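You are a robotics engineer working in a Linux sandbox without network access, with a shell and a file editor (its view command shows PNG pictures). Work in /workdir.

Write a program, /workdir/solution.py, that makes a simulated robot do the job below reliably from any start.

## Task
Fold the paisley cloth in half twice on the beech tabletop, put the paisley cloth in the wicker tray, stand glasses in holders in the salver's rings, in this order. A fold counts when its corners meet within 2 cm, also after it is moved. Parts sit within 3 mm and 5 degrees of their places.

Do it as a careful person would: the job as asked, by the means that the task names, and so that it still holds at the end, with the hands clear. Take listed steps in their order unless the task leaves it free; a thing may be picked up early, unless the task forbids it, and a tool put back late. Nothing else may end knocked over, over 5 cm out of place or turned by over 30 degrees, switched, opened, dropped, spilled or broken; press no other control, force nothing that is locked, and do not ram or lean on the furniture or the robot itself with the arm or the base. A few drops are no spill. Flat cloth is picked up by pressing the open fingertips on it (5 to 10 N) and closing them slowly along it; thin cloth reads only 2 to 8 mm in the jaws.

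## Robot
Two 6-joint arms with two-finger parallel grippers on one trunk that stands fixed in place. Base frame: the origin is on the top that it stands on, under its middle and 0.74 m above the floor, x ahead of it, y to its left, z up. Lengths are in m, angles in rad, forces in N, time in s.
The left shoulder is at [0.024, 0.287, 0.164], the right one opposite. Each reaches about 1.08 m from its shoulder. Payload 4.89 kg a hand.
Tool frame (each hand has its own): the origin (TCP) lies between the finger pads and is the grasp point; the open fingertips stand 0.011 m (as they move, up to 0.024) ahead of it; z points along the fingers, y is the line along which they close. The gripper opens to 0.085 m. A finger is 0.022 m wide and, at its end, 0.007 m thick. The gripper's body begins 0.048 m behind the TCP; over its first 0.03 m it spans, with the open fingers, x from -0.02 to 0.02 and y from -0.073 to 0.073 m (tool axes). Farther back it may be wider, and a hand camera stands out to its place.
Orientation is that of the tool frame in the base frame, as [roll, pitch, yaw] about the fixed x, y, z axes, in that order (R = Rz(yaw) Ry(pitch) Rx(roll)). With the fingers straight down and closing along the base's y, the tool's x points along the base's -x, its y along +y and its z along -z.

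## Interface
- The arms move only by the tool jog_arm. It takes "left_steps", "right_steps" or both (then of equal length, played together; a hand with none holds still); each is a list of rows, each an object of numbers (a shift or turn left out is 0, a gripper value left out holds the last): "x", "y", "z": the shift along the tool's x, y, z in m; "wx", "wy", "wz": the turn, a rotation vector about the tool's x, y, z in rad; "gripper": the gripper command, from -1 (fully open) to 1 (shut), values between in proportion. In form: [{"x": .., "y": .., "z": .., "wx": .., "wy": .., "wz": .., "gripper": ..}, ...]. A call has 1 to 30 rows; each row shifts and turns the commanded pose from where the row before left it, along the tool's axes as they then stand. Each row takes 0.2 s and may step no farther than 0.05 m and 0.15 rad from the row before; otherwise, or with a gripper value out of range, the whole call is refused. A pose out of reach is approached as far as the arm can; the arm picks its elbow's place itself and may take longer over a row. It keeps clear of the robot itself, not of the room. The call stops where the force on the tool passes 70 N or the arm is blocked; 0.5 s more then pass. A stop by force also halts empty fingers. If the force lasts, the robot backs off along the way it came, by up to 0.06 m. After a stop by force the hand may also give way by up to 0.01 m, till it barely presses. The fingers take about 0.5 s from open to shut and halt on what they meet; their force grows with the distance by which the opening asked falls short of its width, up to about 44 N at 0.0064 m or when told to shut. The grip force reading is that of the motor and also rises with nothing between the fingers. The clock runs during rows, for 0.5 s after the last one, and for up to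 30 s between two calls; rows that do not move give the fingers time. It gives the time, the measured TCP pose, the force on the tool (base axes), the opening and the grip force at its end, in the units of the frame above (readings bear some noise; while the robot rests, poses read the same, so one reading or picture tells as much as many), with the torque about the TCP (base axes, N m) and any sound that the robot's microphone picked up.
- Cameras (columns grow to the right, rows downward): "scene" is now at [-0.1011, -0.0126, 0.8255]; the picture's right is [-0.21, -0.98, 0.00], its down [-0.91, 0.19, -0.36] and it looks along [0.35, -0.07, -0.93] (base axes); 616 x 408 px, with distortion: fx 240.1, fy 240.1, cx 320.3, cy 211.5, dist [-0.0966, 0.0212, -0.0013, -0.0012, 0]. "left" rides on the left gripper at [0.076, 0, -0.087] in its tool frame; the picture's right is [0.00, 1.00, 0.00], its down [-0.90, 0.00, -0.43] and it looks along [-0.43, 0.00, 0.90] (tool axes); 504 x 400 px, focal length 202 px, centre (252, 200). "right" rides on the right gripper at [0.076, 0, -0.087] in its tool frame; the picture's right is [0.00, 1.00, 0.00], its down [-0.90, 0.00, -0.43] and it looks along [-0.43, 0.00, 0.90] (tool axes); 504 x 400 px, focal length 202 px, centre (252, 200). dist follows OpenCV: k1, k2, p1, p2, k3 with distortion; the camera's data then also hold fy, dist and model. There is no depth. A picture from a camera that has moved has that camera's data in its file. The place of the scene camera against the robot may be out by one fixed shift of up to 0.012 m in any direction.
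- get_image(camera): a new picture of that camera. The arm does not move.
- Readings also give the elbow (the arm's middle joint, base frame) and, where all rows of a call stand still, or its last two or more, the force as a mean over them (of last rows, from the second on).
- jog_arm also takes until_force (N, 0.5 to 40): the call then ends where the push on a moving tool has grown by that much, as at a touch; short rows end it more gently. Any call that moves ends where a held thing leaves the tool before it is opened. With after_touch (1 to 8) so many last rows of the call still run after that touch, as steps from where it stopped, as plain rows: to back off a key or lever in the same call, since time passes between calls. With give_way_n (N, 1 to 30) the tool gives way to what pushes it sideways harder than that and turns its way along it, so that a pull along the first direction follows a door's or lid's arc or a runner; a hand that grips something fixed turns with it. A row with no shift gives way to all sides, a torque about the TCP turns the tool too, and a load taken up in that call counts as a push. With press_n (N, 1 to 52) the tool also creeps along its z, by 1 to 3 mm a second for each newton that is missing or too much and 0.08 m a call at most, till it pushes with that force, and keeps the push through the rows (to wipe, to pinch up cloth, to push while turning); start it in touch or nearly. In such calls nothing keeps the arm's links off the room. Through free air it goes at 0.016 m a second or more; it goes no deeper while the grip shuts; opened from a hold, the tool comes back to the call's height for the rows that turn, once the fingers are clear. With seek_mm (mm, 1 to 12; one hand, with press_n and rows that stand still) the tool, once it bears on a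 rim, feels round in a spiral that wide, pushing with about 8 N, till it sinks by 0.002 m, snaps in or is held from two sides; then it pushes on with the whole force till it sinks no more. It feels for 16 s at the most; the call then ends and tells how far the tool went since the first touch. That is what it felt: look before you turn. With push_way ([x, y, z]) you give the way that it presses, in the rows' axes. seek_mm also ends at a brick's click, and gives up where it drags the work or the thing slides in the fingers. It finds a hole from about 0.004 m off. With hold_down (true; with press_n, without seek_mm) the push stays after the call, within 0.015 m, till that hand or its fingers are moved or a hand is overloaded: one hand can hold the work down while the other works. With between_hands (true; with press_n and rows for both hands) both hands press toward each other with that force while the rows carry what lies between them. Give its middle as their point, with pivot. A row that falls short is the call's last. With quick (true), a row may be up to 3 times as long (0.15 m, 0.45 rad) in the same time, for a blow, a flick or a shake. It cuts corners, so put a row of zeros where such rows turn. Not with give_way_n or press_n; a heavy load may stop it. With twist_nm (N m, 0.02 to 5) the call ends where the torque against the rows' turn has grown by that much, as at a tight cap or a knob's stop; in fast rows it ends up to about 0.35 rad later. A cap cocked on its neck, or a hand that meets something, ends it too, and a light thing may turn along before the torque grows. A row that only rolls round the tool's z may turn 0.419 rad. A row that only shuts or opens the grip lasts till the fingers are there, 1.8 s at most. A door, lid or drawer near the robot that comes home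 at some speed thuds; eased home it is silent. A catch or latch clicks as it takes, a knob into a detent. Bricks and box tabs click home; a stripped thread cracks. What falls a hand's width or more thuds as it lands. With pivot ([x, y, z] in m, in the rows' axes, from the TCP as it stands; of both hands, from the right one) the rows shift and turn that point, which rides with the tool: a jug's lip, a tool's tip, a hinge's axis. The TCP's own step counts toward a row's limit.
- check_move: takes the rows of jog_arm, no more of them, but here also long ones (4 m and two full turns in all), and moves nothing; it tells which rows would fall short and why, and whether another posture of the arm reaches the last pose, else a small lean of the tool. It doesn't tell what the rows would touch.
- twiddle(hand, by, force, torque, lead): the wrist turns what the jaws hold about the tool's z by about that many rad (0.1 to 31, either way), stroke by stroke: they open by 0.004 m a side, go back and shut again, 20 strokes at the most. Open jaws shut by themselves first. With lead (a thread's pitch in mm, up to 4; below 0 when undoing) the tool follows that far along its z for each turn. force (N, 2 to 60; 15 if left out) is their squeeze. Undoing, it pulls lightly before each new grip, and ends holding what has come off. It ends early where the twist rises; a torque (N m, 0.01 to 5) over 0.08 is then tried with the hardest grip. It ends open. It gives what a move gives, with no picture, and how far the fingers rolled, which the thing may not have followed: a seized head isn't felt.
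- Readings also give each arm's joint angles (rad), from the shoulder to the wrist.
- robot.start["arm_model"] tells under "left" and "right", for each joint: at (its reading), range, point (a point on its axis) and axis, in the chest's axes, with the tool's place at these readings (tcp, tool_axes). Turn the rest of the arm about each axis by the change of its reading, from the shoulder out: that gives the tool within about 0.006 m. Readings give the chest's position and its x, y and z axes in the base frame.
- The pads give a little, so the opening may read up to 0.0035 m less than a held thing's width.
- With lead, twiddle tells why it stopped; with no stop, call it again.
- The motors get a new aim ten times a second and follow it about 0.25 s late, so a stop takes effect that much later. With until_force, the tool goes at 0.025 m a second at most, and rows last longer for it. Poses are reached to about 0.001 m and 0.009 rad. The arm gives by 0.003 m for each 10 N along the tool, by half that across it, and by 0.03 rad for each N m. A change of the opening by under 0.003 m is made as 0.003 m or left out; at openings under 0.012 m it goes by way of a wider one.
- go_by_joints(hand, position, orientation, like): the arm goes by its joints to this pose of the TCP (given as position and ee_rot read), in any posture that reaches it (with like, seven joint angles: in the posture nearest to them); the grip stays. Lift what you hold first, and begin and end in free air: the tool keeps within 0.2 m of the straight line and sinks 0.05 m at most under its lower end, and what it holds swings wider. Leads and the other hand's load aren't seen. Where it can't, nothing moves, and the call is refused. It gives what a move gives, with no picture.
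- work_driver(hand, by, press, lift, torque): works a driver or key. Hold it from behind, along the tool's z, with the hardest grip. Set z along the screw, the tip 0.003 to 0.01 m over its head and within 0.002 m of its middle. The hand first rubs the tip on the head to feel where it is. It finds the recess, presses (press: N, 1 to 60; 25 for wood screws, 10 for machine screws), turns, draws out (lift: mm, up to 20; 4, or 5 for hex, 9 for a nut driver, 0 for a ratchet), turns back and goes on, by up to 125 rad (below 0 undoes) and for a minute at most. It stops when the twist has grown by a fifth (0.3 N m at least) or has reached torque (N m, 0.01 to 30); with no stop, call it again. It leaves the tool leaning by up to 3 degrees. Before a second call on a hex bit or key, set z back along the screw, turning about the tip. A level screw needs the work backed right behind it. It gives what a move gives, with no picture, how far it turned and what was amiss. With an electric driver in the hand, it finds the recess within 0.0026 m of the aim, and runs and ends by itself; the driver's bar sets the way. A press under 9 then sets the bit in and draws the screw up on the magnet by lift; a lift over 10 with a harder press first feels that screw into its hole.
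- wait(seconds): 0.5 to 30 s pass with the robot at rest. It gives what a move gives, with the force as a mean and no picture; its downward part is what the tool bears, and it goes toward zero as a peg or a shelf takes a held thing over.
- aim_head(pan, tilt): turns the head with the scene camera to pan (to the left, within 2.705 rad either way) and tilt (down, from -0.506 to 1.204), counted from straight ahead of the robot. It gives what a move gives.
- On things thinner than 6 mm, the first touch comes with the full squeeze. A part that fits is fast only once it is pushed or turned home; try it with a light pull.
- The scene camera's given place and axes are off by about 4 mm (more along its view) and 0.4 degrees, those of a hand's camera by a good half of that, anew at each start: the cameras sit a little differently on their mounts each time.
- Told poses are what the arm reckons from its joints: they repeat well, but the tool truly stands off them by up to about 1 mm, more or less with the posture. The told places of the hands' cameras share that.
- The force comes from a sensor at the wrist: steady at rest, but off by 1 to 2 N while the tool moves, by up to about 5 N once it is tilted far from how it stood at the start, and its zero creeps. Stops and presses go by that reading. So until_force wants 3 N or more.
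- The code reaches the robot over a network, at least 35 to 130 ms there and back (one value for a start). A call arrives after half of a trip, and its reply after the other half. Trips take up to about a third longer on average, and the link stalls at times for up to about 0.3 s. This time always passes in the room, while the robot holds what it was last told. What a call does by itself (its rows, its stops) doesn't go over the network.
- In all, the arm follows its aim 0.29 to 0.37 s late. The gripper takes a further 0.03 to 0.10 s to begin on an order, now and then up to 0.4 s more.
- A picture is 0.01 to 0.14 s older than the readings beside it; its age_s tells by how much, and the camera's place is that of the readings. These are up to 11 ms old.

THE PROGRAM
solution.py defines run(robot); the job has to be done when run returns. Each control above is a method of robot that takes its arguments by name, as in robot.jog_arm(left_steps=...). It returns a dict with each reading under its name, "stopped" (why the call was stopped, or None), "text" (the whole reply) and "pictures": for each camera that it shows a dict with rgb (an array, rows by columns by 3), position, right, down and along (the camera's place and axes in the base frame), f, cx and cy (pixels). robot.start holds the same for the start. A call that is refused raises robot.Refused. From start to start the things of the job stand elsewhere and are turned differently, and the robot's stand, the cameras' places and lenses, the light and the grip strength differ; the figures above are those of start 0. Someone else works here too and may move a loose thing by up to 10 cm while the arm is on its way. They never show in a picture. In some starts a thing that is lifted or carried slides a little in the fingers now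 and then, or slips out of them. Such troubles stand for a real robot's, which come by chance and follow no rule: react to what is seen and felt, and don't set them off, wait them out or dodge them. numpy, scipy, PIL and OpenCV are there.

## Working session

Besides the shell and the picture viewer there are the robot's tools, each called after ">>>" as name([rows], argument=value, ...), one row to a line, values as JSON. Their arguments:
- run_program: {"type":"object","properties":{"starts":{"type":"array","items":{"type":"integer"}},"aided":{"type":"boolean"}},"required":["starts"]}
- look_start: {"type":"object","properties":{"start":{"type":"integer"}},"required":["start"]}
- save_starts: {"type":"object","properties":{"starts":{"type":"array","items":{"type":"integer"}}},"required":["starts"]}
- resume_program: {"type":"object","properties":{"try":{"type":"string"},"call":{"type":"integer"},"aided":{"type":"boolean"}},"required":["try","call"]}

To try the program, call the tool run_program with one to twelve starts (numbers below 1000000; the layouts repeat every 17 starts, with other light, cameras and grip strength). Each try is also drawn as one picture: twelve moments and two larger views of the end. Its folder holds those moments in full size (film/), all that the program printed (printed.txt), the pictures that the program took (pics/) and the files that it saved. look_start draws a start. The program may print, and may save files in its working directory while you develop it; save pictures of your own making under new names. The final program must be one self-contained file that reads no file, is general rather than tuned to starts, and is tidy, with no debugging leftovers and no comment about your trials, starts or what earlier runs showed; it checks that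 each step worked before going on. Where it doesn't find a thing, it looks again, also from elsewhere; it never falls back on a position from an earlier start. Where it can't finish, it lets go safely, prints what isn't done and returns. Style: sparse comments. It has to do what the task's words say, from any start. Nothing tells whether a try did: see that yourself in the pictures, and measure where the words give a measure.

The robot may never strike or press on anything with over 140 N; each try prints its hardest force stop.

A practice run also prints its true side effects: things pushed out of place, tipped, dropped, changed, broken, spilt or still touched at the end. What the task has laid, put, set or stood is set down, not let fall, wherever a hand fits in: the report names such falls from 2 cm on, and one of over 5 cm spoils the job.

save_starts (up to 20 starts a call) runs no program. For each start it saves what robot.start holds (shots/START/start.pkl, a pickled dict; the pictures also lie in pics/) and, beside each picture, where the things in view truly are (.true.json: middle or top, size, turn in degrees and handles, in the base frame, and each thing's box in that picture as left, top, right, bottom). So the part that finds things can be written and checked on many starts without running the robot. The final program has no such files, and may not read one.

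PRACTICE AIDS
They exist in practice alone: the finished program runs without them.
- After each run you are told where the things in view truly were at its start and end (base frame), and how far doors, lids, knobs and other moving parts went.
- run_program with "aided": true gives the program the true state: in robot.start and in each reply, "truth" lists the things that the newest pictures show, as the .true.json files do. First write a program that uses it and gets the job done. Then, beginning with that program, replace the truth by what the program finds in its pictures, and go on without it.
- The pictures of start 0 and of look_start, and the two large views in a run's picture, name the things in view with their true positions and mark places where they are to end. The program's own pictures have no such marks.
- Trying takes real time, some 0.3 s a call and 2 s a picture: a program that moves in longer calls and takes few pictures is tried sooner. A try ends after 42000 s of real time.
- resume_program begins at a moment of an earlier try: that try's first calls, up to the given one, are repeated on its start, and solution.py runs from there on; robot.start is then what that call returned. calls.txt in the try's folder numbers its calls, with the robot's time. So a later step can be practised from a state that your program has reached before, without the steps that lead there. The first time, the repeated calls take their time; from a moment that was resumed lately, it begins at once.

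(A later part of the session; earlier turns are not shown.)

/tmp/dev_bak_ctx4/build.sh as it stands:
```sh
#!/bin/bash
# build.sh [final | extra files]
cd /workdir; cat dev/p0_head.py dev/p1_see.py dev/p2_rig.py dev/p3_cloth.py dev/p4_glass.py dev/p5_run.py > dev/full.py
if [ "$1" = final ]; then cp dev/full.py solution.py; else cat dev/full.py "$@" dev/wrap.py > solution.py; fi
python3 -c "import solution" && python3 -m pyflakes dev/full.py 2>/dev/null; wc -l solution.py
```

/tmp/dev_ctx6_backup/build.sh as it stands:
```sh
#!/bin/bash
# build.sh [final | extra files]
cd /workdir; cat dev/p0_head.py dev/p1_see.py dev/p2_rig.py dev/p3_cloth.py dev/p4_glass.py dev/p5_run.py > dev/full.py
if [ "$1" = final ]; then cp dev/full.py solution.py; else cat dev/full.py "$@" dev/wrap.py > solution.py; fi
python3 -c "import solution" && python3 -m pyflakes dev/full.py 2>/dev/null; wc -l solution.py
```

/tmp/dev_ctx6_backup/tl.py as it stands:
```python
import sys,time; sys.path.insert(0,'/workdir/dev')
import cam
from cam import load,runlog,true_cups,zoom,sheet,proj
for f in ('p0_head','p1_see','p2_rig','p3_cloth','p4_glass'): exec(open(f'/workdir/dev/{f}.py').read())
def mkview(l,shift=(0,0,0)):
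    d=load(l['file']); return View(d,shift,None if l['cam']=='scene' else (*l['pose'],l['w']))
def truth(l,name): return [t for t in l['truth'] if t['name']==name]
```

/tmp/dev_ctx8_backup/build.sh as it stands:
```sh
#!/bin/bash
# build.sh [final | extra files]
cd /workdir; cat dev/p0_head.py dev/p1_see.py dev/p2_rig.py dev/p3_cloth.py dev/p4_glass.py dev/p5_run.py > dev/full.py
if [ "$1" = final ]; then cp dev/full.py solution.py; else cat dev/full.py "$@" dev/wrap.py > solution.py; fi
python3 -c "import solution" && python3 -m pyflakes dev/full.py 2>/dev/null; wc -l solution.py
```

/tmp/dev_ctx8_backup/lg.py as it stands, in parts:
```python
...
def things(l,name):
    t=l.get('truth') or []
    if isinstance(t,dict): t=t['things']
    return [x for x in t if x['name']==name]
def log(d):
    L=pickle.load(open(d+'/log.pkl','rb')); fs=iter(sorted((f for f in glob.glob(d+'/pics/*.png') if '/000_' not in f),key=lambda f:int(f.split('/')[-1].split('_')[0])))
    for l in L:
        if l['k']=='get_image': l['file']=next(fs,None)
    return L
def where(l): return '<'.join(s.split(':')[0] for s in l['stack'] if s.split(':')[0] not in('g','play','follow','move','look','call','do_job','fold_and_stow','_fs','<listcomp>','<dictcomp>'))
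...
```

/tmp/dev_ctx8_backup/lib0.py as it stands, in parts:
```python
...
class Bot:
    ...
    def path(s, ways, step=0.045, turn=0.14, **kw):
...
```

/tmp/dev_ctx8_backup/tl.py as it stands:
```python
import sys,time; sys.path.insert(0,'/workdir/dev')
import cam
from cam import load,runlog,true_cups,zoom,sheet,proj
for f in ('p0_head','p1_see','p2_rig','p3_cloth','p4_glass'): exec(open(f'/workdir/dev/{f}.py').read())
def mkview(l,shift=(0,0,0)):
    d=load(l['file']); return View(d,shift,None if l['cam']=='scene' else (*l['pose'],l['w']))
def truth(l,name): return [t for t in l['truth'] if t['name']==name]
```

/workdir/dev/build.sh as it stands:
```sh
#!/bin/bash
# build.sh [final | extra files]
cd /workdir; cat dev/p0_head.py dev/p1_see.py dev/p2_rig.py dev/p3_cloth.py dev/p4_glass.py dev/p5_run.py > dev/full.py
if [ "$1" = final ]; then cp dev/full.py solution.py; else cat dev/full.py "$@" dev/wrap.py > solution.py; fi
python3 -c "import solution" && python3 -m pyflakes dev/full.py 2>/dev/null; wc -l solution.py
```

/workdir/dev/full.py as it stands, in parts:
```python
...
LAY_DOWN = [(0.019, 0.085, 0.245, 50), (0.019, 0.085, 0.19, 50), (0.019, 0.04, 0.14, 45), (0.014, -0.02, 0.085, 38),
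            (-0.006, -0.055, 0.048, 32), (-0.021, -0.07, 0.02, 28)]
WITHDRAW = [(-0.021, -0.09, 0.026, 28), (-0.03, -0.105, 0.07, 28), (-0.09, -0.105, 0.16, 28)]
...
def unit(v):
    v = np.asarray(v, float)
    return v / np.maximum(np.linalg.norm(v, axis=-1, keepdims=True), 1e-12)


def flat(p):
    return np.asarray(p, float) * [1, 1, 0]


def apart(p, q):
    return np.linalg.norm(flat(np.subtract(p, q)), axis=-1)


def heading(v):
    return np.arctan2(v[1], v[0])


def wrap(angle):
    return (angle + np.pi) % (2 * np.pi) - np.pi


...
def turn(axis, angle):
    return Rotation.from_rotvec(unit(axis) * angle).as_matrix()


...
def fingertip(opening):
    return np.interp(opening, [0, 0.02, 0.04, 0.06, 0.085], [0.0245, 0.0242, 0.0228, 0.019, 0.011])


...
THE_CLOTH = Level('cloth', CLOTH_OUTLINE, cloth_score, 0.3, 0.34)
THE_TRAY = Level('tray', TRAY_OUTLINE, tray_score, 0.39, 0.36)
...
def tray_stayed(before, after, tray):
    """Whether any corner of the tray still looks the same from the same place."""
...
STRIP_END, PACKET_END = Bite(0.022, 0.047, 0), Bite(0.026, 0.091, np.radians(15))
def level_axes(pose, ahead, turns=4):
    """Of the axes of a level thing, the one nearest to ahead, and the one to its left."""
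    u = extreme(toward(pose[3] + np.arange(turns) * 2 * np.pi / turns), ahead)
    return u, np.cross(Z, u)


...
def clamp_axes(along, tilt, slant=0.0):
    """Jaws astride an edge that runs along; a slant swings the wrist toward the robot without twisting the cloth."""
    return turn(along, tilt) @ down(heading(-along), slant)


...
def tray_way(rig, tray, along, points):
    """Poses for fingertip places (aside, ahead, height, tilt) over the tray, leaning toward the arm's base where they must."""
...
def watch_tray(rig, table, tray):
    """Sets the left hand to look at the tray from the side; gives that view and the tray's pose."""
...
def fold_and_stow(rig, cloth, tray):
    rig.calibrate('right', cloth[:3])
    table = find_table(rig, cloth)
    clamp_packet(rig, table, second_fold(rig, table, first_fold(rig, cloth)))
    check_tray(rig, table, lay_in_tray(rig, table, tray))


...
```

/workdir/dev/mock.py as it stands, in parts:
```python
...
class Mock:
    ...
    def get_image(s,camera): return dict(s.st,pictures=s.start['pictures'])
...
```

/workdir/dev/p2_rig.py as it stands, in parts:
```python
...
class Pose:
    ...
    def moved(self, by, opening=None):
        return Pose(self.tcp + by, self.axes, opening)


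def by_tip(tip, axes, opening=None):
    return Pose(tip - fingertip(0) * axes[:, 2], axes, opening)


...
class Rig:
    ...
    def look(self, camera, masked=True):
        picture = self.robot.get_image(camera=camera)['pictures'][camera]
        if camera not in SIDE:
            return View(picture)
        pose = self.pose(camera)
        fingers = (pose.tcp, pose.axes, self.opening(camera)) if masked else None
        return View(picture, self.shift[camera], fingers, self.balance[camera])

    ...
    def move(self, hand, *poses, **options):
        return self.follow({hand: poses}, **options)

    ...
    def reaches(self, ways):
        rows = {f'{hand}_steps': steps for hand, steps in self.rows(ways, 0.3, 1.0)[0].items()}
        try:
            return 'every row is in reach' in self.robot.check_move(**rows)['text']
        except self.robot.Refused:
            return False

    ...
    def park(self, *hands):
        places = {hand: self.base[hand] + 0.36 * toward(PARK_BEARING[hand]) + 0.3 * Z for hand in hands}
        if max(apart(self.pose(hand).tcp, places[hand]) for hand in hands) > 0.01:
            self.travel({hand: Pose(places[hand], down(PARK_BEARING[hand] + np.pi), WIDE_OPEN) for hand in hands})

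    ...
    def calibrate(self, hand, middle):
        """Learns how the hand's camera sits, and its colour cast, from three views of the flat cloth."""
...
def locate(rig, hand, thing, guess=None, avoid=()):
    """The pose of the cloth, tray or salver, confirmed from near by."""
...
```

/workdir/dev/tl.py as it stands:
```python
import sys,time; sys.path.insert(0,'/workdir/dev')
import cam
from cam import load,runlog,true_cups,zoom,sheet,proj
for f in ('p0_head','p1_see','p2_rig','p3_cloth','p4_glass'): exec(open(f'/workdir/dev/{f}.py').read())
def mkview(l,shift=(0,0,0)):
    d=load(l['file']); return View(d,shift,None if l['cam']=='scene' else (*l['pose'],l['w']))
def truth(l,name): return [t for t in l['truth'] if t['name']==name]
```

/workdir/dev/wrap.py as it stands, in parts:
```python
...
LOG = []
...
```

```bash
cd /workdir/dev; cat a10.py; cat a12.py; python3 a10.py 024
```

```text
from lg import *
# mean corner offsets by stage; everything in the final packet's frame where noted
R={}
for d in sorted(sum((glob.glob(f'runs/{r}_start*') for r in sys.argv[1:]),[])):
    L=log(d); S={}
    for l in L:
        if 'n' in l and things(l,'paisley cloth'):
            w=where(l); c=np.array(things(l,'paisley cloth')[0]['own_corners'])
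            if 'see_cloth<first_fold' in w or 'look_down<first_fold' in w: S['1 fold1']=c
            if w.startswith(('look_down<second_fold','look_down<see_cloth<second_fold')): S['2 fold2']=c
            if 'clamp<clamp_overhang<stow' in w or 'clamp<clamp_overhang<clamp_packet' in w: S['3 clamped']=c
            if 'stow' in w or 'lay_in_tray' in w or 'check_tray' in w: S['4 laid']=c; tr=things(l,'wicker tray') or S.get('tr'); S['tr']=tr
    tr=S.pop('tr',None)
    for k,c in S.items():
        D=np.array([c[0]-c[1],c[3]-c[2],c[1]-c[2]])
        if k[0]=='4' and tr:
            y=np.radians((tr[0]['yaw']-45+45)%90-45); Rz=np.array([[np.cos(y),-np.sin(y),0],[np.sin(y),np.cos(y),0],[0,0,1]]); D=D@Rz
        x=uv(D)
        if k[0]=='1': x[2]=0
        R.setdefault(k,[]).append((d[5:],x,max(np.linalg.norm(a-b) for a in c for b in c) if k[0]!='1' else 0))
for k in sorted(R):
    X=np.array([x for _,x,_ in R[k]]); print(k,len(X))
    for j,nm in enumerate(('c0-c1','c3-c2','c1-c2')):
        if k[0]!='1' or j<2: print('   ',nm,'mean',X[:,j].mean(0).round(1),'sd',X[:,j].std(0).round(1),' '.join('%d,%d'%tuple(x[:2]) for x in X[:,j]))
    if k[0]!='1': print('    worst pair',[round(1000*m) for *_,m in R[k]])
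print([d for d,*_ in R['1 fold1']])
from lg import *
from tl import *
for d in sorted(glob.glob(f'runs/{sys.argv[1]}*')):
    L=log(d); S=[]; last=None; f2=cl=None
    for l in L:
        if 'n' in l and things(l,'paisley cloth'):
            w=where(l); last=np.array(things(l,'paisley cloth')[0]['own_corners'])
            if w.startswith('look_down<see_cloth<second_fold'): f2=last
            if 'clamp<clamp_overhang<clamp_packet' in w: cl=last; wd=l['right_grip_width']
        if l['k']=='trial':
            a,b=level_axes(l['tray'],U); C=(last-last.mean(0))@np.c_[a,b]*1000
            S.append(f"   v{l['v']} j{l['j']} worst {max(np.linalg.norm(p-q) for p in last for q in last)*1000:.0f}  "+' | '.join('%d,%d'%tuple(c) for c in C))
    W=lambda c: 'none' if c is None else '%.0f  %s'%(max(np.linalg.norm(p-q) for p in c for q in c)*1000,fm(c-c.mean(0)))
    print(d[5:],'fold2',W(f2),' clamped',W(cl),cl is not None and round(wd*1000,1)); print('\n'.join(S))
1 fold1 12
    c0-c1 mean [2.  2.1 8.2] sd [2.6 1.  2.9] -1,2 3,1 7,3 2,2 -1,1 -1,4 1,1 4,4 2,2 4,2 -1,2 5,1
    c3-c2 mean [-5.8 -5.3 12.1] sd [3.2 1.6 1.6] -8,-5 -3,-6 -1,-6 -6,-6 -1,-9 -11,-4 -4,-6 -8,-3 -6,-5 -10,-3 -8,-7 -4,-4
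2 fold2 12
    c0-c1 mean [ 3.2  1.8 -3.4] sd [1.8 0.8 1.2] 1,3 2,2 7,1 3,1 1,2 2,2 3,3 4,1 4,2 4,2 2,2 6,0
    c3-c2 mean [-2.4 -5.2  2.1] sd [3.3 1.2 0.3] -5,-5 -1,-5 4,-6 -4,-6 3,-7 -6,-5 0,-6 -6,-4 -3,-4 -6,-3 -4,-7 -1,-4
    c1-c2 mean [-1.4  4.2  5.9] sd [2.  2.9 2.4] -3,4 2,6 -3,1 -1,7 -3,4 -4,-1 1,6 -3,4 2,2 -1,7 -3,1 -1,9
    worst pair [13, 14, 13, 15, 14, 8, 15, 12, 12, 14, 11, 14]
3 clamped 12
    c0-c1 mean [-2.8 -3.6 -5.6] sd [1.9 0.9 2. ] -1,-4 -1,-4 -6,-2 -1,-4 0,-4 -2,-4 -3,-4 -4,-3 -4,-4 -2,-5 -3,-3 -6,-2
    c3-c2 mean [0.5 5.4 3.4] sd [3.6 1.3 2.5] 3,6 -1,5 -5,5 4,5 -6,6 5,6 -3,6 4,4 0,4 4,5 2,9 -1,4
    c1-c2 mean [-1.2 -1.2 12.2] sd [2.6 2.8 3.7] -1,-2 -5,-4 4,-1 0,-4 -1,-2 0,4 -4,-4 0,-1 -6,1 -2,-2 1,4 -1,-4
    worst pair [13, 13, 14, 15, 14, 16, 15, 15, 12, 15, 19, 17]
4 laid 12
    c0-c1 mean [-2.7 -5.3 -3.8] sd [1.8 1.5 2.4] -1,-6 -2,-6 -5,-5 1,-4 -1,-7 -2,-6 -4,-7 -5,-2 -3,-7 -3,-4 -2,-6 -5,-4
    c3-c2 mean [-10.1   7.3   1.3] sd [14.2  5.8  2.8] 1,4 -3,7 -5,3 -38,23 -9,10 4,4 -3,3 -30,13 -1,3 -34,6 0,10 -3,2
    c1-c2 mean [-14.    6.9   5.8] sd [14.9  4.4  4.9] -5,3 -9,7 0,9 -43,13 -4,6 -4,14 -7,2 -35,8 -9,9 -40,1 -5,11 -7,0
    worst pair [9, 12, 15, 48, 13, 15, 12, 41, 14, 44, 15, 13]
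['024_start206', '024_start207', '024_start208', '024_start210', '024_start211', '024_start212', '024_start213', '024_start215', '024_start216', '024_start218', '024_start219', '024_start220']
```

```bash
cd /workdir/dev; cat lg.py; cat > a14.py <<'E'
from lg import *
from tl import *
for d in sorted(glob.glob(f'runs/{sys.argv[1]}*')):
    L=log(d); tray=[l['out'] for l in L if l['k']=='ret' and l['name']=='lay_in_tray']
    if not tray: continue
    tray=tray[0]; a,b=level_axes(tray,U); R=np.c_[a,b,Z]; print(d[5:], 'tray', tray[:2].round(3), 'yaw %.0f'%np.degrees(wrap(heading(a)-heading(U))))
    prev=None
    for l in L:
        if 'n' in l and things(l,'paisley cloth') and ('lay_in_tray' in where(l) or 'check_tray' in where(l)):
            c=np.array(things(l,'paisley cloth')[0]['own_corners'])
            if prev is not None and abs(c-prev).max()<.002: continue
            prev=c
            ax=Rotation.from_euler('xyz',l['right_ee_rot']).as_matrix(); tip=np.array(l['right_position'])+fingertip(0)*ax[:,2]
            near=apart(tip,tray[:3])<.2
            if near or 'check' in where(l): print('   ',where(l)[:30].ljust(30),'tip',((tip-tray[:3])@R*1000).round().astype(int),' | '.join('%d,%d,%d'%tuple(x) for x in (c-(tip if near else tray[:3]))@R*1000), 'w%.1f'%(l['right_grip_width']*1000))
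E
python3 a14.py 024
```

```text
import os;os.chdir("/workdir")
import pickle,glob,numpy as np,sys
np.set_printoptions(suppress=True,precision=3,linewidth=200)
U=np.array([1,1,0])/2**.5;V=np.array([-1,1,0])/2**.5;Z=np.array([0,0,1.])
def uv(p): p=np.asarray(p,float)[...,:3]; return np.round(1000*np.stack([p@U,p@V,p@Z],-1)).astype(int)
def fm(p): p=uv(p); return ','.join(map(str,p)) if p.ndim==1 else ' | '.join(','.join(map(str,q)) for q in p)
def things(l,name):
    t=l.get('truth') or []
    if isinstance(t,dict): t=t['things']
    return [x for x in t if x['name']==name]
def log(d):
    L=pickle.load(open(d+'/log.pkl','rb')); fs=iter(sorted((f for f in glob.glob(d+'/pics/*.png') if '/000_' not in f),key=lambda f:int(f.split('/')[-1].split('_')[0])))
    for l in L:
        if l['k']=='get_image': l['file']=next(fs,None)
    return L
def where(l): return '<'.join(s.split(':')[0] for s in l['stack'] if s.split(':')[0] not in('g','play','follow','move','look','call','do_job','fold_and_stow','_fs','<listcomp>','<dictcomp>'))
def views(L,pred,shift=True):
    from tl import View,load,Rotation
    st={}; out=[]
    for l in L:
        st.update(l)
        if l['k']=='get_image' and pred(l):
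            h=l['kw']['camera']
            out.append(View(load(l['file'])) if h=='scene' else View(load(l['file']),l['shift'][h]*shift,(np.array(st[h+'_position']),Rotation.from_euler('xyz',st[h+'_ee_rot']).as_matrix(),st[h+'_grip_width']),l.get('balance',{}).get(h,1)))
    return out
024_start206 tray [0.605 0.227] yaw 8
    lay_in_tray                    tip [ 19  86 243] -53,-24,7 | -54,-11,21 | -52,-20,2 | -51,-13,3 w4.3
    lay_in_tray                    tip [-21 -71  22] -56,-12,18 | -54,-6,19 | -53,-11,6 | -51,-7,8 w4.3
    lay_in_tray                    tip [ -89 -106  160] 7,12,-150 | 8,17,-148 | 12,15,-153 | 13,19,-151 w22.3
024_start207 tray [0.659 0.311] yaw -12
    lay_in_tray                    tip [ 19  87 245] -59,-25,12 | -57,-16,19 | -49,-24,0 | -53,-13,6 w4.5
    lay_in_tray                    tip [-21 -71  20] -60,-12,23 | -57,-9,21 | -50,-18,6 | -53,-9,9 w4.5
    lay_in_tray                    tip [ -91 -106  160] 4,11,-153 | 7,17,-150 | 15,10,-154 | 12,16,-153 w22.4
024_start208 tray [0.591 0.214] yaw -2
    lay_in_tray                    tip [ 18  85 243] -53,-15,15 | -45,-13,19 | -35,-30,5 | -54,-10,8 w4.1
    lay_in_tray                    tip [-21 -70  23] -52,-9,17 | -45,-5,21 | -49,-8,9 | -54,-6,10 w4.4
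    lay_in_tray                    tip [ -89 -105  159] 13,15,-143 | 17,21,-140 | 17,11,-152 | 12,15,-147 w21.9
024_start210 tray [0.597 0.251] yaw -1
    lay_in_tray                    tip [ 19  86 244] -55,-23,16 | -54,-15,23 | -52,-20,5 | -50,-13,7 w4.4
    lay_in_tray                    tip [-22 -70  21] -56,-13,22 | -53,-3,28 | -12,-36,-9 | -51,-5,9 w4.8
    lay_in_tray                    tip [ -91 -104  160] 11,6,-146 | 10,10,-135 | 52,-2,-153 | 14,19,-147 w21.6
024_start211 tray [0.584 0.255] yaw -10
    lay_in_tray                    tip [ 19  85 244] -52,-21,14 | -51,-16,18 | -36,-32,6 | -57,-12,7 w3.9
    lay_in_tray                    tip [-22 -70  22] -52,-11,22 | -52,-8,23 | -50,-10,11 | -58,-6,9 w4.4
    lay_in_tray                    tip [ -89 -106  158] 10,10,-150 | 11,16,-148 | 15,10,-152 | 7,20,-151 w22.3
024_start212 tray [0.582 0.272] yaw 3
    lay_in_tray                    tip [ 19  86 246] -56,-16,11 | -54,-7,17 | -54,-19,4 | -48,-11,7 w4.5
    lay_in_tray                    tip [-21 -71  21] -56,-5,19 | -53,0,19 | -52,-16,5 | -49,-4,12 w4.5
    lay_in_tray                    tip [ -89 -105  160] 7,18,-151 | 9,24,-149 | 13,10,-153 | 18,14,-151 w22.5
024_start213 tray [0.597 0.224] yaw -5
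    lay_in_tray                    tip [ 19  85 244] -54,-31,8 | -55,-20,17 | -36,-33,5 | -52,-17,3 w4.3
    lay_in_tray                    tip [-21 -72  22] -59,-16,23 | -55,-11,21 | -51,-11,9 | -54,-7,9 w4.3
    lay_in_tray                    tip [ -90 -105  159] 5,3,-152 | 9,11,-149 | 15,9,-153 | 12,12,-152 w22.4
024_start215 tray [0.59  0.252] yaw 7
    lay_in_tray                    tip [ 20  84 244] -58,-21,13 | -54,-14,19 | -51,-24,0 | -49,-12,8 w4.5
    lay_in_tray                    tip [-20 -70  20] -59,-9,21 | -54,-6,22 | -14,-33,-10 | -50,-5,13 w4.5
    lay_in_tray                    tip [ -90 -105  160] 6,10,-154 | 11,11,-151 | 46,4,-154 | 16,16,-154 w22.5
024_start216 tray [0.678 0.312] yaw 1
    lay_in_tray                    tip [ 19  85 245] -60,-20,-4 | -61,-11,6 | -50,-19,-7 | -52,-13,-4 w4.4
    lay_in_tray                    tip [-21 -71  21] -63,-6,15 | -58,-2,18 | -52,-10,8 | -52,-7,9 w4.4
    lay_in_tray                    tip [ -90 -104  159] 3,18,-151 | 6,25,-148 | 15,16,-153 | 13,19,-152 w22.4
024_start218 tray [0.696 0.289] yaw -2
    lay_in_tray                    tip [ 19  86 244] -60,-24,8 | -58,-16,12 | -53,-21,-2 | -51,-13,2 w4.4
    lay_in_tray                    tip [-20 -70  21] -61,-12,22 | -57,-9,21 | -18,-32,0 | -50,-9,9 w4.4
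    lay_in_tray                    tip [ -90 -104  160] 11,3,-150 | 13,8,-145 | 54,7,-142 | 19,13,-148 w22.4
024_start219 tray [0.674 0.307] yaw 1
    lay_in_tray                    tip [ 19  86 244] -57,-16,7 | -55,-9,12 | -50,-23,-7 | -51,-9,0 w3.9
    lay_in_tray                    tip [-21 -71  21] -56,-8,19 | -53,-2,21 | -50,-19,5 | -50,-5,10 w4.4
    lay_in_tray                    tip [ -90 -105  160] 8,12,-150 | 9,17,-145 | 15,6,-153 | 15,16,-151 w22.4
024_start220 tray [0.602 0.22 ] yaw 9
    lay_in_tray                    tip [ 19  84 244] -58,-23,17 | -52,-17,22 | -49,-20,3 | -52,-15,7 w3.8
    lay_in_tray                    tip [-20 -71  22] -59,-15,21 | -52,-7,27 | -50,-14,5 | -52,-11,10 w3.8
    lay_in_tray                    tip [ -90 -105  159] 5,8,-150 | 10,12,-146 | 17,12,-152 | 14,14,-151 w22.0
```

```bash
cd /workdir/dev; cat x5.py | head -30; python3 a12.py 022 | awk '/^022/{print substr($0,1,14)} /^   v/{printf "%s %s %s c2(%s) ; ", $1,$2,$4,$9} /j6/{print ""}'
```

```text
CENTRES = {102:(.388,.091),103:(.345,.059),104:(.317,.037),105:(.398,.133),106:(.328,.078),107:(.353,.098),108:(.325,.076),109:(.331,.088),
           115:(.398,.139),116:(.411,.138)}
def tilted(path, t): return [(*p[:3], max(p[3], t)) for p in path]
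V0 = list(LAY_DOWN)
V1 = [(.035,.085,.245,50),(.035,.085,.19,50),(.035,.04,.14,45),(.03,-.02,.085,38),(.01,-.055,.048,32),(-.005,-.07,.02,28)]
V2 = [(0,.085,.245,50),(0,.085,.19,50),(.02,.04,.14,45),(.04,-.01,.10,40),(.028,-.035,.075,36),(.01,-.058,.045,32),(-.005,-.07,.02,28)]
V5 = [(.02,.085,.245,50),(.02,.085,.19,50),(.03,.04,.14,45),(.035,-.02,.08,38),(.01,-.05,.05,32),(-.025,-.07,.02,28)]
VARS = [V0, V1, V2, tilted(V0, 46), tilted(V2, 46), V5]
def trial(rig, k):
    rig.look('left')
def lay_in_tray(rig, table, tray):
    u, v, tip = table.u, table.v, rig.pose('right').tip
    view, tray = watch_tray(rig, table, tray)
    hanging = by_tip(tip + 0.24 * Z + 0.08 * v, clamp_axes(table, np.radians(50)))
    rig.move('right', by_tip(tip + 0.06 * Z, clamp_axes(table, np.radians(58))), hanging, step=0.03)
    a, b = level_axes(tray, u)
    first = tray_way(rig, tray, u, LAY_DOWN[:1])[0]
    rig.move('right', first, first, step=0.03)
    print('stayed', tray_stayed(view, rig.look('left'), tray), end=' ')
    try: rig.look_down('left', tray[:3] + .24 * a - .05 * b, .26, heading(a))
    except Trouble as t: print(t)
    for j in range(6):
        k = (IDX + j) % 6; path = VARS[k]; end = path[-1]
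        out = [(end[0] + p[0], p[1], p[2], end[3]) for p in WITHDRAW]
        if end[3] > 40: out = [(end[0], -.085, .03, 42), (end[0] - .01, -.1, .07, 36), out[-1]]
        way = tray_way(rig, tray, u, path + (out if j == 5 else []))
        rig.move('right', way[0], step=0.03)
        rig.move('right', *way[1:len(path)], step=0.02)
        trial(rig, k); LOG.append(dict(k='trial', v=k, j=j, tray=tray, inset=STOW_INSET, shift_=FOLD_SHIFT))
022_start102 f
v0 j0 252 c2(-117,-43) ; v1 j1 235 c2(-116,-44) ; v2 j2 235 c2(-116,-44) ; v3 j3 244 c2(-118,-43) ; v4 j4 251 c2(-120,-43) ; v5 j5 226 c2(-111,-44) ; v5 j6 225 c2(-112,-45) ; 
022_start103 f
v1 j0 56 c2(7,-12) ; v2 j1 89 c2(15,-26) ; v3 j2 95 c2(12,-22) ; v4 j3 97 c2(30,-26) ; v5 j4 105 c2(9,-27) ; v0 j5 103 c2(24,-31) ; v0 j6 103 c2(23,-26) ; 
022_start104 f
v2 j0 20 c2(0,-4) ; v3 j1 23 c2(2,-3) ; v4 j2 23 c2(0,-2) ; v5 j3 21 c2(0,-4) ; v0 j4 21 c2(0,-5) ; v1 j5 21 c2(0,-4) ; v1 j6 10 c2(1,0) ; 
022_start105 f
v3 j0 25 c2(4,-3) ; v4 j1 22 c2(3,0) ; v5 j2 22 c2(5,-4) ; v0 j3 22 c2(7,-8) ; v1 j4 26 c2(4,-5) ; v2 j5 27 c2(4,-5) ; v2 j6 24 c2(4,-4) ; 
022_start106 f
v4 j0 20 c2(0,-2) ; v5 j1 19 c2(0,0) ; v0 j2 21 c2(0,2) ; v1 j3 20 c2(0,2) ; v2 j4 22 c2(3,-7) ; v3 j5 19 c2(0,4) ; v3 j6 17 c2(0,7) ; 
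022_start107 f
v5 j0 21 c2(1,-3) ; v0 j1 23 c2(5,-9) ; v1 j2 25 c2(8,-10) ; v2 j3 24 c2(4,-8) ; v3 j4 23 c2(2,-6) ; v4 j5 22 c2(0,2) ; v4 j6 11 c2(2,-4) ; 
022_start108 f
v0 j0 37 c2(7,-10) ; v1 j1 29 c2(2,-3) ; v2 j2 31 c2(3,-5) ; v3 j3 44 c2(12,-2) ; v4 j4 30 c2(2,1) ; v5 j5 29 c2(2,-1) ; v5 j6 12 c2(4,2) ; 
022_start109 f
v1 j0 23 c2(0,0) ; v2 j1 26 c2(0,-1) ; v3 j2 27 c2(1,-1) ; v4 j3 25 c2(0,-3) ; v5 j4 25 c2(0,-2) ; v0 j5 28 c2(3,-5) ; v0 j6 18 c2(4,-5) ; 
022_start111 f
v4 j0 34 c2(-3,-4) ; v5 j1 46 c2(1,-14) ; v0 j2 39 c2(3,-13) ; v1 j3 42 c2(3,-14) ; v2 j4 38 c2(1,-12) ; v3 j5 33 c2(3,-10) ; v3 j6 32 c2(7,-9) ; 
022_start115 f
v2 j0 30 c2(13,-13) ; v3 j1 29 c2(17,-9) ; v4 j2 29 c2(15,-10) ; v5 j3 28 c2(2,-2) ; v0 j4 56 c2(34,-13) ; v1 j5 21 c2(3,-2) ; v1 j6 12 c2(3,0) ; 
022_start116 f
v3 j0 20 c2(2,-3) ; v4 j1 31 c2(14,-11) ; v5 j2 28 c2(3,-5) ; v0 j3 25 c2(6,-6) ; v1 j4 21 c2(2,-5) ; v2 j5 30 c2(8,-15) ; v2 j6 28 c2(8,-16) ; 
022_start117 f
v5 j0 20 c2(0,-2) ; v0 j1 28 c2(3,-12) ; v1 j2 18 c2(0,-1) ; v2 j3 28 c2(5,-12) ; v3 j4 26 c2(12,-12) ; v4 j5 30 c2(13,-13) ; v4 j6 28 c2(8,-15) ; 
```

```bash
cd /workdir/dev; cat t49.py; cat t53.py; python3 t49.py '024*'; ls -la /tmp/m.png
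```

```text
from lg import *
from tl import *
import cv2
tiles=[]; E={}
for d in sorted(sum((glob.glob(f'runs/{r}') for r in sys.argv[1:]),[])):
    L=log(d)
    ls=[l for l in L if l['k']=='get_image' and where(l).startswith(('look_down<see_cloth<second_fold','look_down<second_fold'))]
    if not ls: continue
    t=things(ls[-1],'paisley cloth')[0]; m=flat(t['centre'])
    view=views(L,lambda l:l is ls[-1])[0]
    a,b=np.meshgrid(np.arange(130,-130,-1)*.001,np.arange(110,-110,-1)*.001)
    plan=m+a[...,None]*V+b[...,None]*U+0.009*Z
    im=np.uint8(np.clip(view.at(view.rgb,plan),0,255)).copy()
    C=np.array(t['own_corners'])
    for k,c in enumerate(C):
        x,y=130-1000*(c-m)@V,110-1000*(c-m)@U; cv2.circle(im,(int(x),int(y)),2,(0,255,0),-1)
    cv2.putText(im,d[5:],(3,15),0,.5,(255,255,0)); tiles.append(im)
    print(d[5:],fm(C-C.mean(0)),'top-bottom',fm(C[:2].mean(0)-C[2:].mean(0)),'top_z',t['top_z'],t['lies_open'],'lag',[round(1000*l['out']) for l in L if l.get('name')=='hinge_lag'])
tiles+=[0*tiles[0]]*(-len(tiles)%6)
cv2.imwrite('/tmp/m.png',np.vstack([np.hstack(tiles[k:k+6]) for k in range(0,len(tiles),6)])[...,::-1])
from lg import *
from tl import *
import cv2
tiles=[]
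for d in sorted(sum((glob.glob(f'runs/{r}') for r in sys.argv[1:]),[])):
    L=log(d)
    ls=[l for l in L if l['k']=='get_image' and 'check_tray' in where(l)]
    if not ls: continue
    tray=[l for l in L if l.get('name')=='lay_in_tray'][0]['out']; a,b=level_axes(tray,U)
    view=views(L,lambda l:l is ls[-1])[0]
    p,q=np.meshgrid(np.arange(145,-145,-.8)*.001,np.arange(125,-125,-.8)*.001)
    im=np.uint8(np.clip(view.at(view.rgb,tray[:3]+p[...,None]*b+q[...,None]*a+0.009*Z),0,255)).copy()
    for t in things(ls[-1],'paisley cloth'):
        for c in np.array(t['own_corners']): cv2.circle(im,(int((145-1000*(c-tray[:3])@b)/.8),int((125-1000*(c-tray[:3])@a)/.8)),2,(0,255,0),-1)
    cv2.putText(im,d[5:],(3,15),0,.5,(255,255,0)); tiles.append(im)
tiles+=[0*tiles[0]]*(-len(tiles)%4)
cv2.imwrite('/tmp/m.png',np.vstack([np.hstack(tiles[k:k+4]) for k in range(0,len(tiles),4)])[...,::-1])
024_start206 1,5,0 | -1,3,3 | 2,-2,-3 | -3,-7,-1 top-bottom 0,8,3 top_z 0.032 0.26 lag []
024_start207 3,6,-1 | 1,4,2 | -1,-2,-2 | -2,-7,0 top-bottom 4,10,2 top_z 0.036 0.26 lag []
024_start208 3,3,2 | -4,2,6 | -1,0,-6 | 3,-5,-2 top-bottom -1,5,8 top_z 0.028 0.27 lag []
024_start210 2,6,1 | 0,5,4 | 1,-2,-3 | -3,-8,-1 top-bottom 2,11,5 top_z 0.026 0.27 lag []
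024_start211 -2,5,-2 | -2,3,3 | 1,-1,-2 | 3,-8,0 top-bottom -4,9,2 top_z 0.032 0.27 lag []
024_start212 1,2,0 | -1,0,3 | 3,1,-3 | -4,-4,-1 top-bottom 1,3,3 top_z 0.031 0.27 lag []
024_start213 3,6,-1 | 0,4,1 | -1,-2,-1 | -1,-8,1 top-bottom 3,10,0 top_z 0.039 0.27 lag []
024_start215 3,4,1 | -1,3,3 | 2,-2,-2 | -4,-5,0 top-bottom 2,7,3 top_z 0.034 0.27 lag []
024_start216 4,4,0 | 1,2,3 | -1,-1,-3 | -4,-5,-1 top-bottom 5,5,3 top_z 0.034 0.28 lag []
024_start218 3,6,0 | 0,4,2 | 1,-3,-2 | -4,-6,0 top-bottom 3,10,2 top_z 0.033 0.27 lag []
024_start219 1,4,0 | -1,2,5 | 2,1,-3 | -2,-7,-1 top-bottom 0,6,4 top_z 0.032 0.27 lag []
024_start220 4,5,-1 | -2,5,4 | -1,-4,-2 | -2,-7,0 top-bottom 2,11,3 top_z 0.022 0.28 lag []
-rw-r--r-- 1 agent agent 968720 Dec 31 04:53 /tmp/m.png
```

View /tmp/m.png

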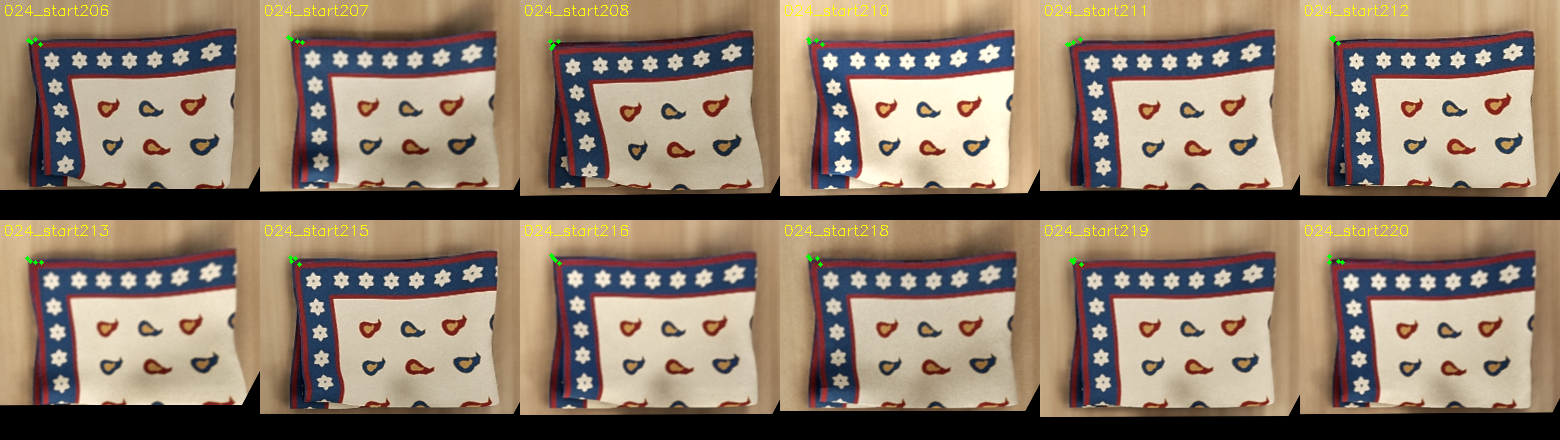

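```bash
cd /workdir/dev; cat > x7.py <<'E'

CENTRES = {102:(.388,.091),103:(.345,.059),104:(.317,.037),105:(.398,.133),106:(.328,.078),107:(.353,.098),108:(.325,.076),109:(.331,.088),
           115:(.398,.139),116:(.411,.138)}
def mk(asides, aheads, heights, tilts, slants=(0,) * 7): return list(zip(asides, aheads, heights, tilts, slants))
H = (.245, .19, .14, .11, .085, .048, .02)
SW = (.019, .019, .019, .017, .014, -.006, -.021)
ST = (-.016,) * 7
B0 = (.085, .085, .04, .007, -.02, -.055, -.07)
B1 = (.085, .085, .05, .022, -.003, -.043, -.07)
VARS = [mk(SW, B0, H, (50, 50, 45, 41, 38, 32, 28)),
        mk(SW, B1, H, (0, 0, 0, 0, 0, 10, 28)),
        mk(ST, B1, H, (0, 0, 0, 0, 0, 10, 28)),
        mk(SW, B1, H, (62, 62, 62, 62, 60, 42, 28)),
        mk(ST, B1, H, (62, 62, 62, 62, 60, 42, 28)),
        mk(ST, B1, H, (50, 50, 45, 41, 38, 32, 28), (15, 15, 15, 15, 15, 10, 0))]
def tray_way2(rig, tray, along, points):
    a, b = level_axes(tray, along)
    way = []
    for aside, ahead, height, tilt, more in points:
        tip = tray[:3] + (aside - .091 + PACKET_END.inset) * a * 1 - 2 * (PACKET_END.inset - .091) * a + ahead * b + height * Z
        out = unit(flat(tip) - rig.base['right'])
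        for lean in np.arange(0, 0.6, 0.08):
            pose = by_tip(tip, turn(np.cross(out, Z), lean) @ clamp_axes(a, np.radians(tilt), PACKET_END.slant + np.radians(more)))
            if rig.reaches({'right': way + [pose.moved(0.012 * out)]}):
                break
        way.append(pose); LEANS.append(round(float(lean), 2))
    return way
LEANS = []
def lay_in_tray(rig, table, tray):
    u, v, tip = table.u, table.v, rig.pose('right').tip
    view, tray = watch_tray(rig, table, tray)
    raised, hanging = (by_tip(tip + rise * Z + inward * v, clamp_axes(u, np.radians(tilt), PACKET_END.slant))
                       for rise, inward, tilt in ((0.06, 0, 58), (0.24, 0.08, 50)))
    rig.move('right', raised, hanging, step=0.03)
    first = tray_way(rig, tray, u, LAY_DOWN[:1])[0]
    rig.move('right', first, first, step=0.03)
    print('stayed', tray_stayed(view, rig.look('left'), tray), end=' ')
    N = len(VARS)
    for j in range(N):
        k = (IDX + j) % N; path = VARS[k]; end = path[-1]
        out = [(end[0] + p[0] + .021, *p[1:], 0) for p in WITHDRAW]
        LEANS.clear()
        way = tray_way2(rig, tray, u, path + (out if j == N - 1 else []))
        for i, pose in enumerate(way[:len(path)]):
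            rig.move('right', pose, step=0.02)
            LOG.append(dict(k='stage', v=k, j=j, i=i, tray=tray, inset=PACKET_END.inset, lean=LEANS[i]))
        rig.look('right'); rig.look('left'); LOG.append(dict(k='trial', v=k, j=j, tray=tray, inset=PACKET_END.inset))
        if j < N - 1: rig.move('right', *way[::-1][1:], step=0.03)
    rig.move('right', rig.pose('right').moved(0, 0.022), *way[len(path):], step=0.02)
    rig.park('right')
    rig.look('left'); LOG.append(dict(k='trial', v=k, j=6, tray=tray, inset=PACKET_END.inset))
    return tray
def do_job(rig, steps):
    global IDX
    rig.park('left', 'right')
    cloth = locate(rig, 'left', THE_CLOTH)
    T = rig.robot.get_image(camera='left')['truth']; T = T['things'] if isinstance(T, dict) else T
    c = [t for t in T if t['name'] == 'paisley cloth'][0]['centre']
    d = [np.hypot(c[0] - x, c[1] - y) for x, y in CENTRES.values()]
    IDX = int(np.argmin(d)) if min(d) < .0015 else 10 + int(c[0] > .385)
    if IDX >= 6: PACKET_END.inset = .098
    print(IDX, end=' ')
    rig.calibrate('left', cloth[:3])
    tray = locate(rig, 'left', THE_TRAY, avoid=[cloth])
    rig.park('left')
    fold_and_stow(rig, cloth, tray)
E
./build.sh dev/x7.py; cat mock.py | head -60; ls /workdir/runs | grep 022
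```

```text
1777 solution.py
import sys,pickle; sys.path.insert(0,'/workdir')
import numpy as np, solution as S
from scipy.spatial.transform import Rotation as R
U=np.array([1,1,0])/2**.5;V=np.array([-1,1,0])/2**.5;Z=S.Z
class Mock:
    class Refused(Exception): pass
    def __init__(s):
        s.start=pickle.load(open('/workdir/shots/0/start.pkl','rb')); s.st={k:v for k,v in s.start.items()}; s.rows=0; s.calls=0; s.trace=[]
    def jog_arm(s,**kw):
        st=dict(s.st); s.calls+=1
        for h in S.SIDE:
            rows=kw.get(h+'_steps')
            if rows is None: continue
            assert 1<=len(rows)<=30
            p=np.array(st[h+'_position']); A=R.from_euler('xyz',st[h+'_ee_rot']).as_matrix()
            for r in rows:
                d=np.array([r.get(k,0) for k in 'xyz']); w=np.array([r.get('w'+k,0) for k in 'xyz'])
                assert np.linalg.norm(d)<=.05 and np.linalg.norm(w)<=.15,(d,w)
                p=p+A@d; A=A@R.from_rotvec(w).as_matrix()
                if 'gripper' in r: st[h+'_grip_width']=max(.003,(1-r['gripper'])/2*.085)
                s.trace.append((h,p,A,st[h+'_grip_width']))
            st[h+'_position']=p; st[h+'_ee_rot']=R.from_matrix(A).as_euler('xyz'); st[h+'_force']=[0,0,7]
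        st['stopped']=None; s.st=st; return st
    def check_move(s,**kw): return dict(text='every row is in reach')
    def get_image(s,camera): return dict(s.st,pictures=s.start['pictures'])
def uv(p): return np.round(1000*np.array([p@U,p@V,p[2]])).astype(int)
def box(corner,sv):
    a,b=np.meshgrid(np.arange(0,.15,.002),np.arange(0,.2,.002)); P=corner-a.reshape(-1,1)*U-sv*b.reshape(-1,1)*V
    return P,P-.038*(U+sv*V)
if __name__=='__main__':
  for OPEN in (1,):
    m=Mock(); rig=S.Rig(m); table=S.Table(U,V,-.448)
    seq=[box(table.point(.4,.022),-1),box(table.point(.4,-.378),1),box(table.point(.39,.04),-1),box(table.point(.39,.026 if OPEN else .032),-1),box(np.array([.65,.25,0]),1)]
    S.see_cloth=lambda *a: seq.pop(0); S.watch_tray=lambda rig,table,tray:(None,tray); S.tray_stayed=lambda *a:True
    S.OPEN=OPEN; S.IDX=1
    t={h:.45*U+(-.1+.2*k)*V for h,k in S.SIDE.items()}
    strip=S.Strip(t,{h:p+.002 for h,p in t.items()},{h:np.array([.038,.038]) for h in t})
    S.cloth_print=lambda view,m,r:box(m+.02*(U+V),1); S.border_corner=lambda view,g,d:g; keep=list(seq); seq[:]=[box(.43*U+.02*V,1),box(.43*U-.38*V,-1)]+keep
    def pn(rig,cloth):
        rig.travel({h:S.Pose(.157*U+(-.18+.18*k)*V+.026*Z,S.turn(V,-.04)@S.down(S.heading(k*V)),0) for h,k in S.SIDE.items()}); return U,V,{h:np.array([.038,.038]) for h in S.SIDE}
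    S.pinch_near_corners=pn; st=S.first_fold(rig,None); print(uv(st.tops['left']),[ (uv(p),np.round(A[:,2]@np.c_[U,V,Z],2)) for h,p,A,w in m.trace if h=='left' and p[2]<.04][-1])
    c=S.second_fold(rig,table,strip); print(uv(c))
    S.clamp_packet(rig,table,c); print(uv(rig.pose('right').tip),rig.pose('right').axes.T@np.c_[U,V,Z])
    S.lay_in_tray(rig,table,np.r_[.65*U-.26*V,.8]); print(m.calls,len(m.trace))
022_start102
022_start103
022_start104
022_start105
022_start106
022_start107
022_start108
022_start109
022_start111
022_start115
022_start116
022_start117
```

```bash
cd /workdir/dev; python3 mock.py 2>&1 | tail -5
```

```text
[400 -70   0]
[ 299 -451    3] [[-0.9659  0.2432 -0.0885]
 [-0.      0.342   0.9397]
 [ 0.2588  0.9077 -0.3304]]
stayed True 83 702
```

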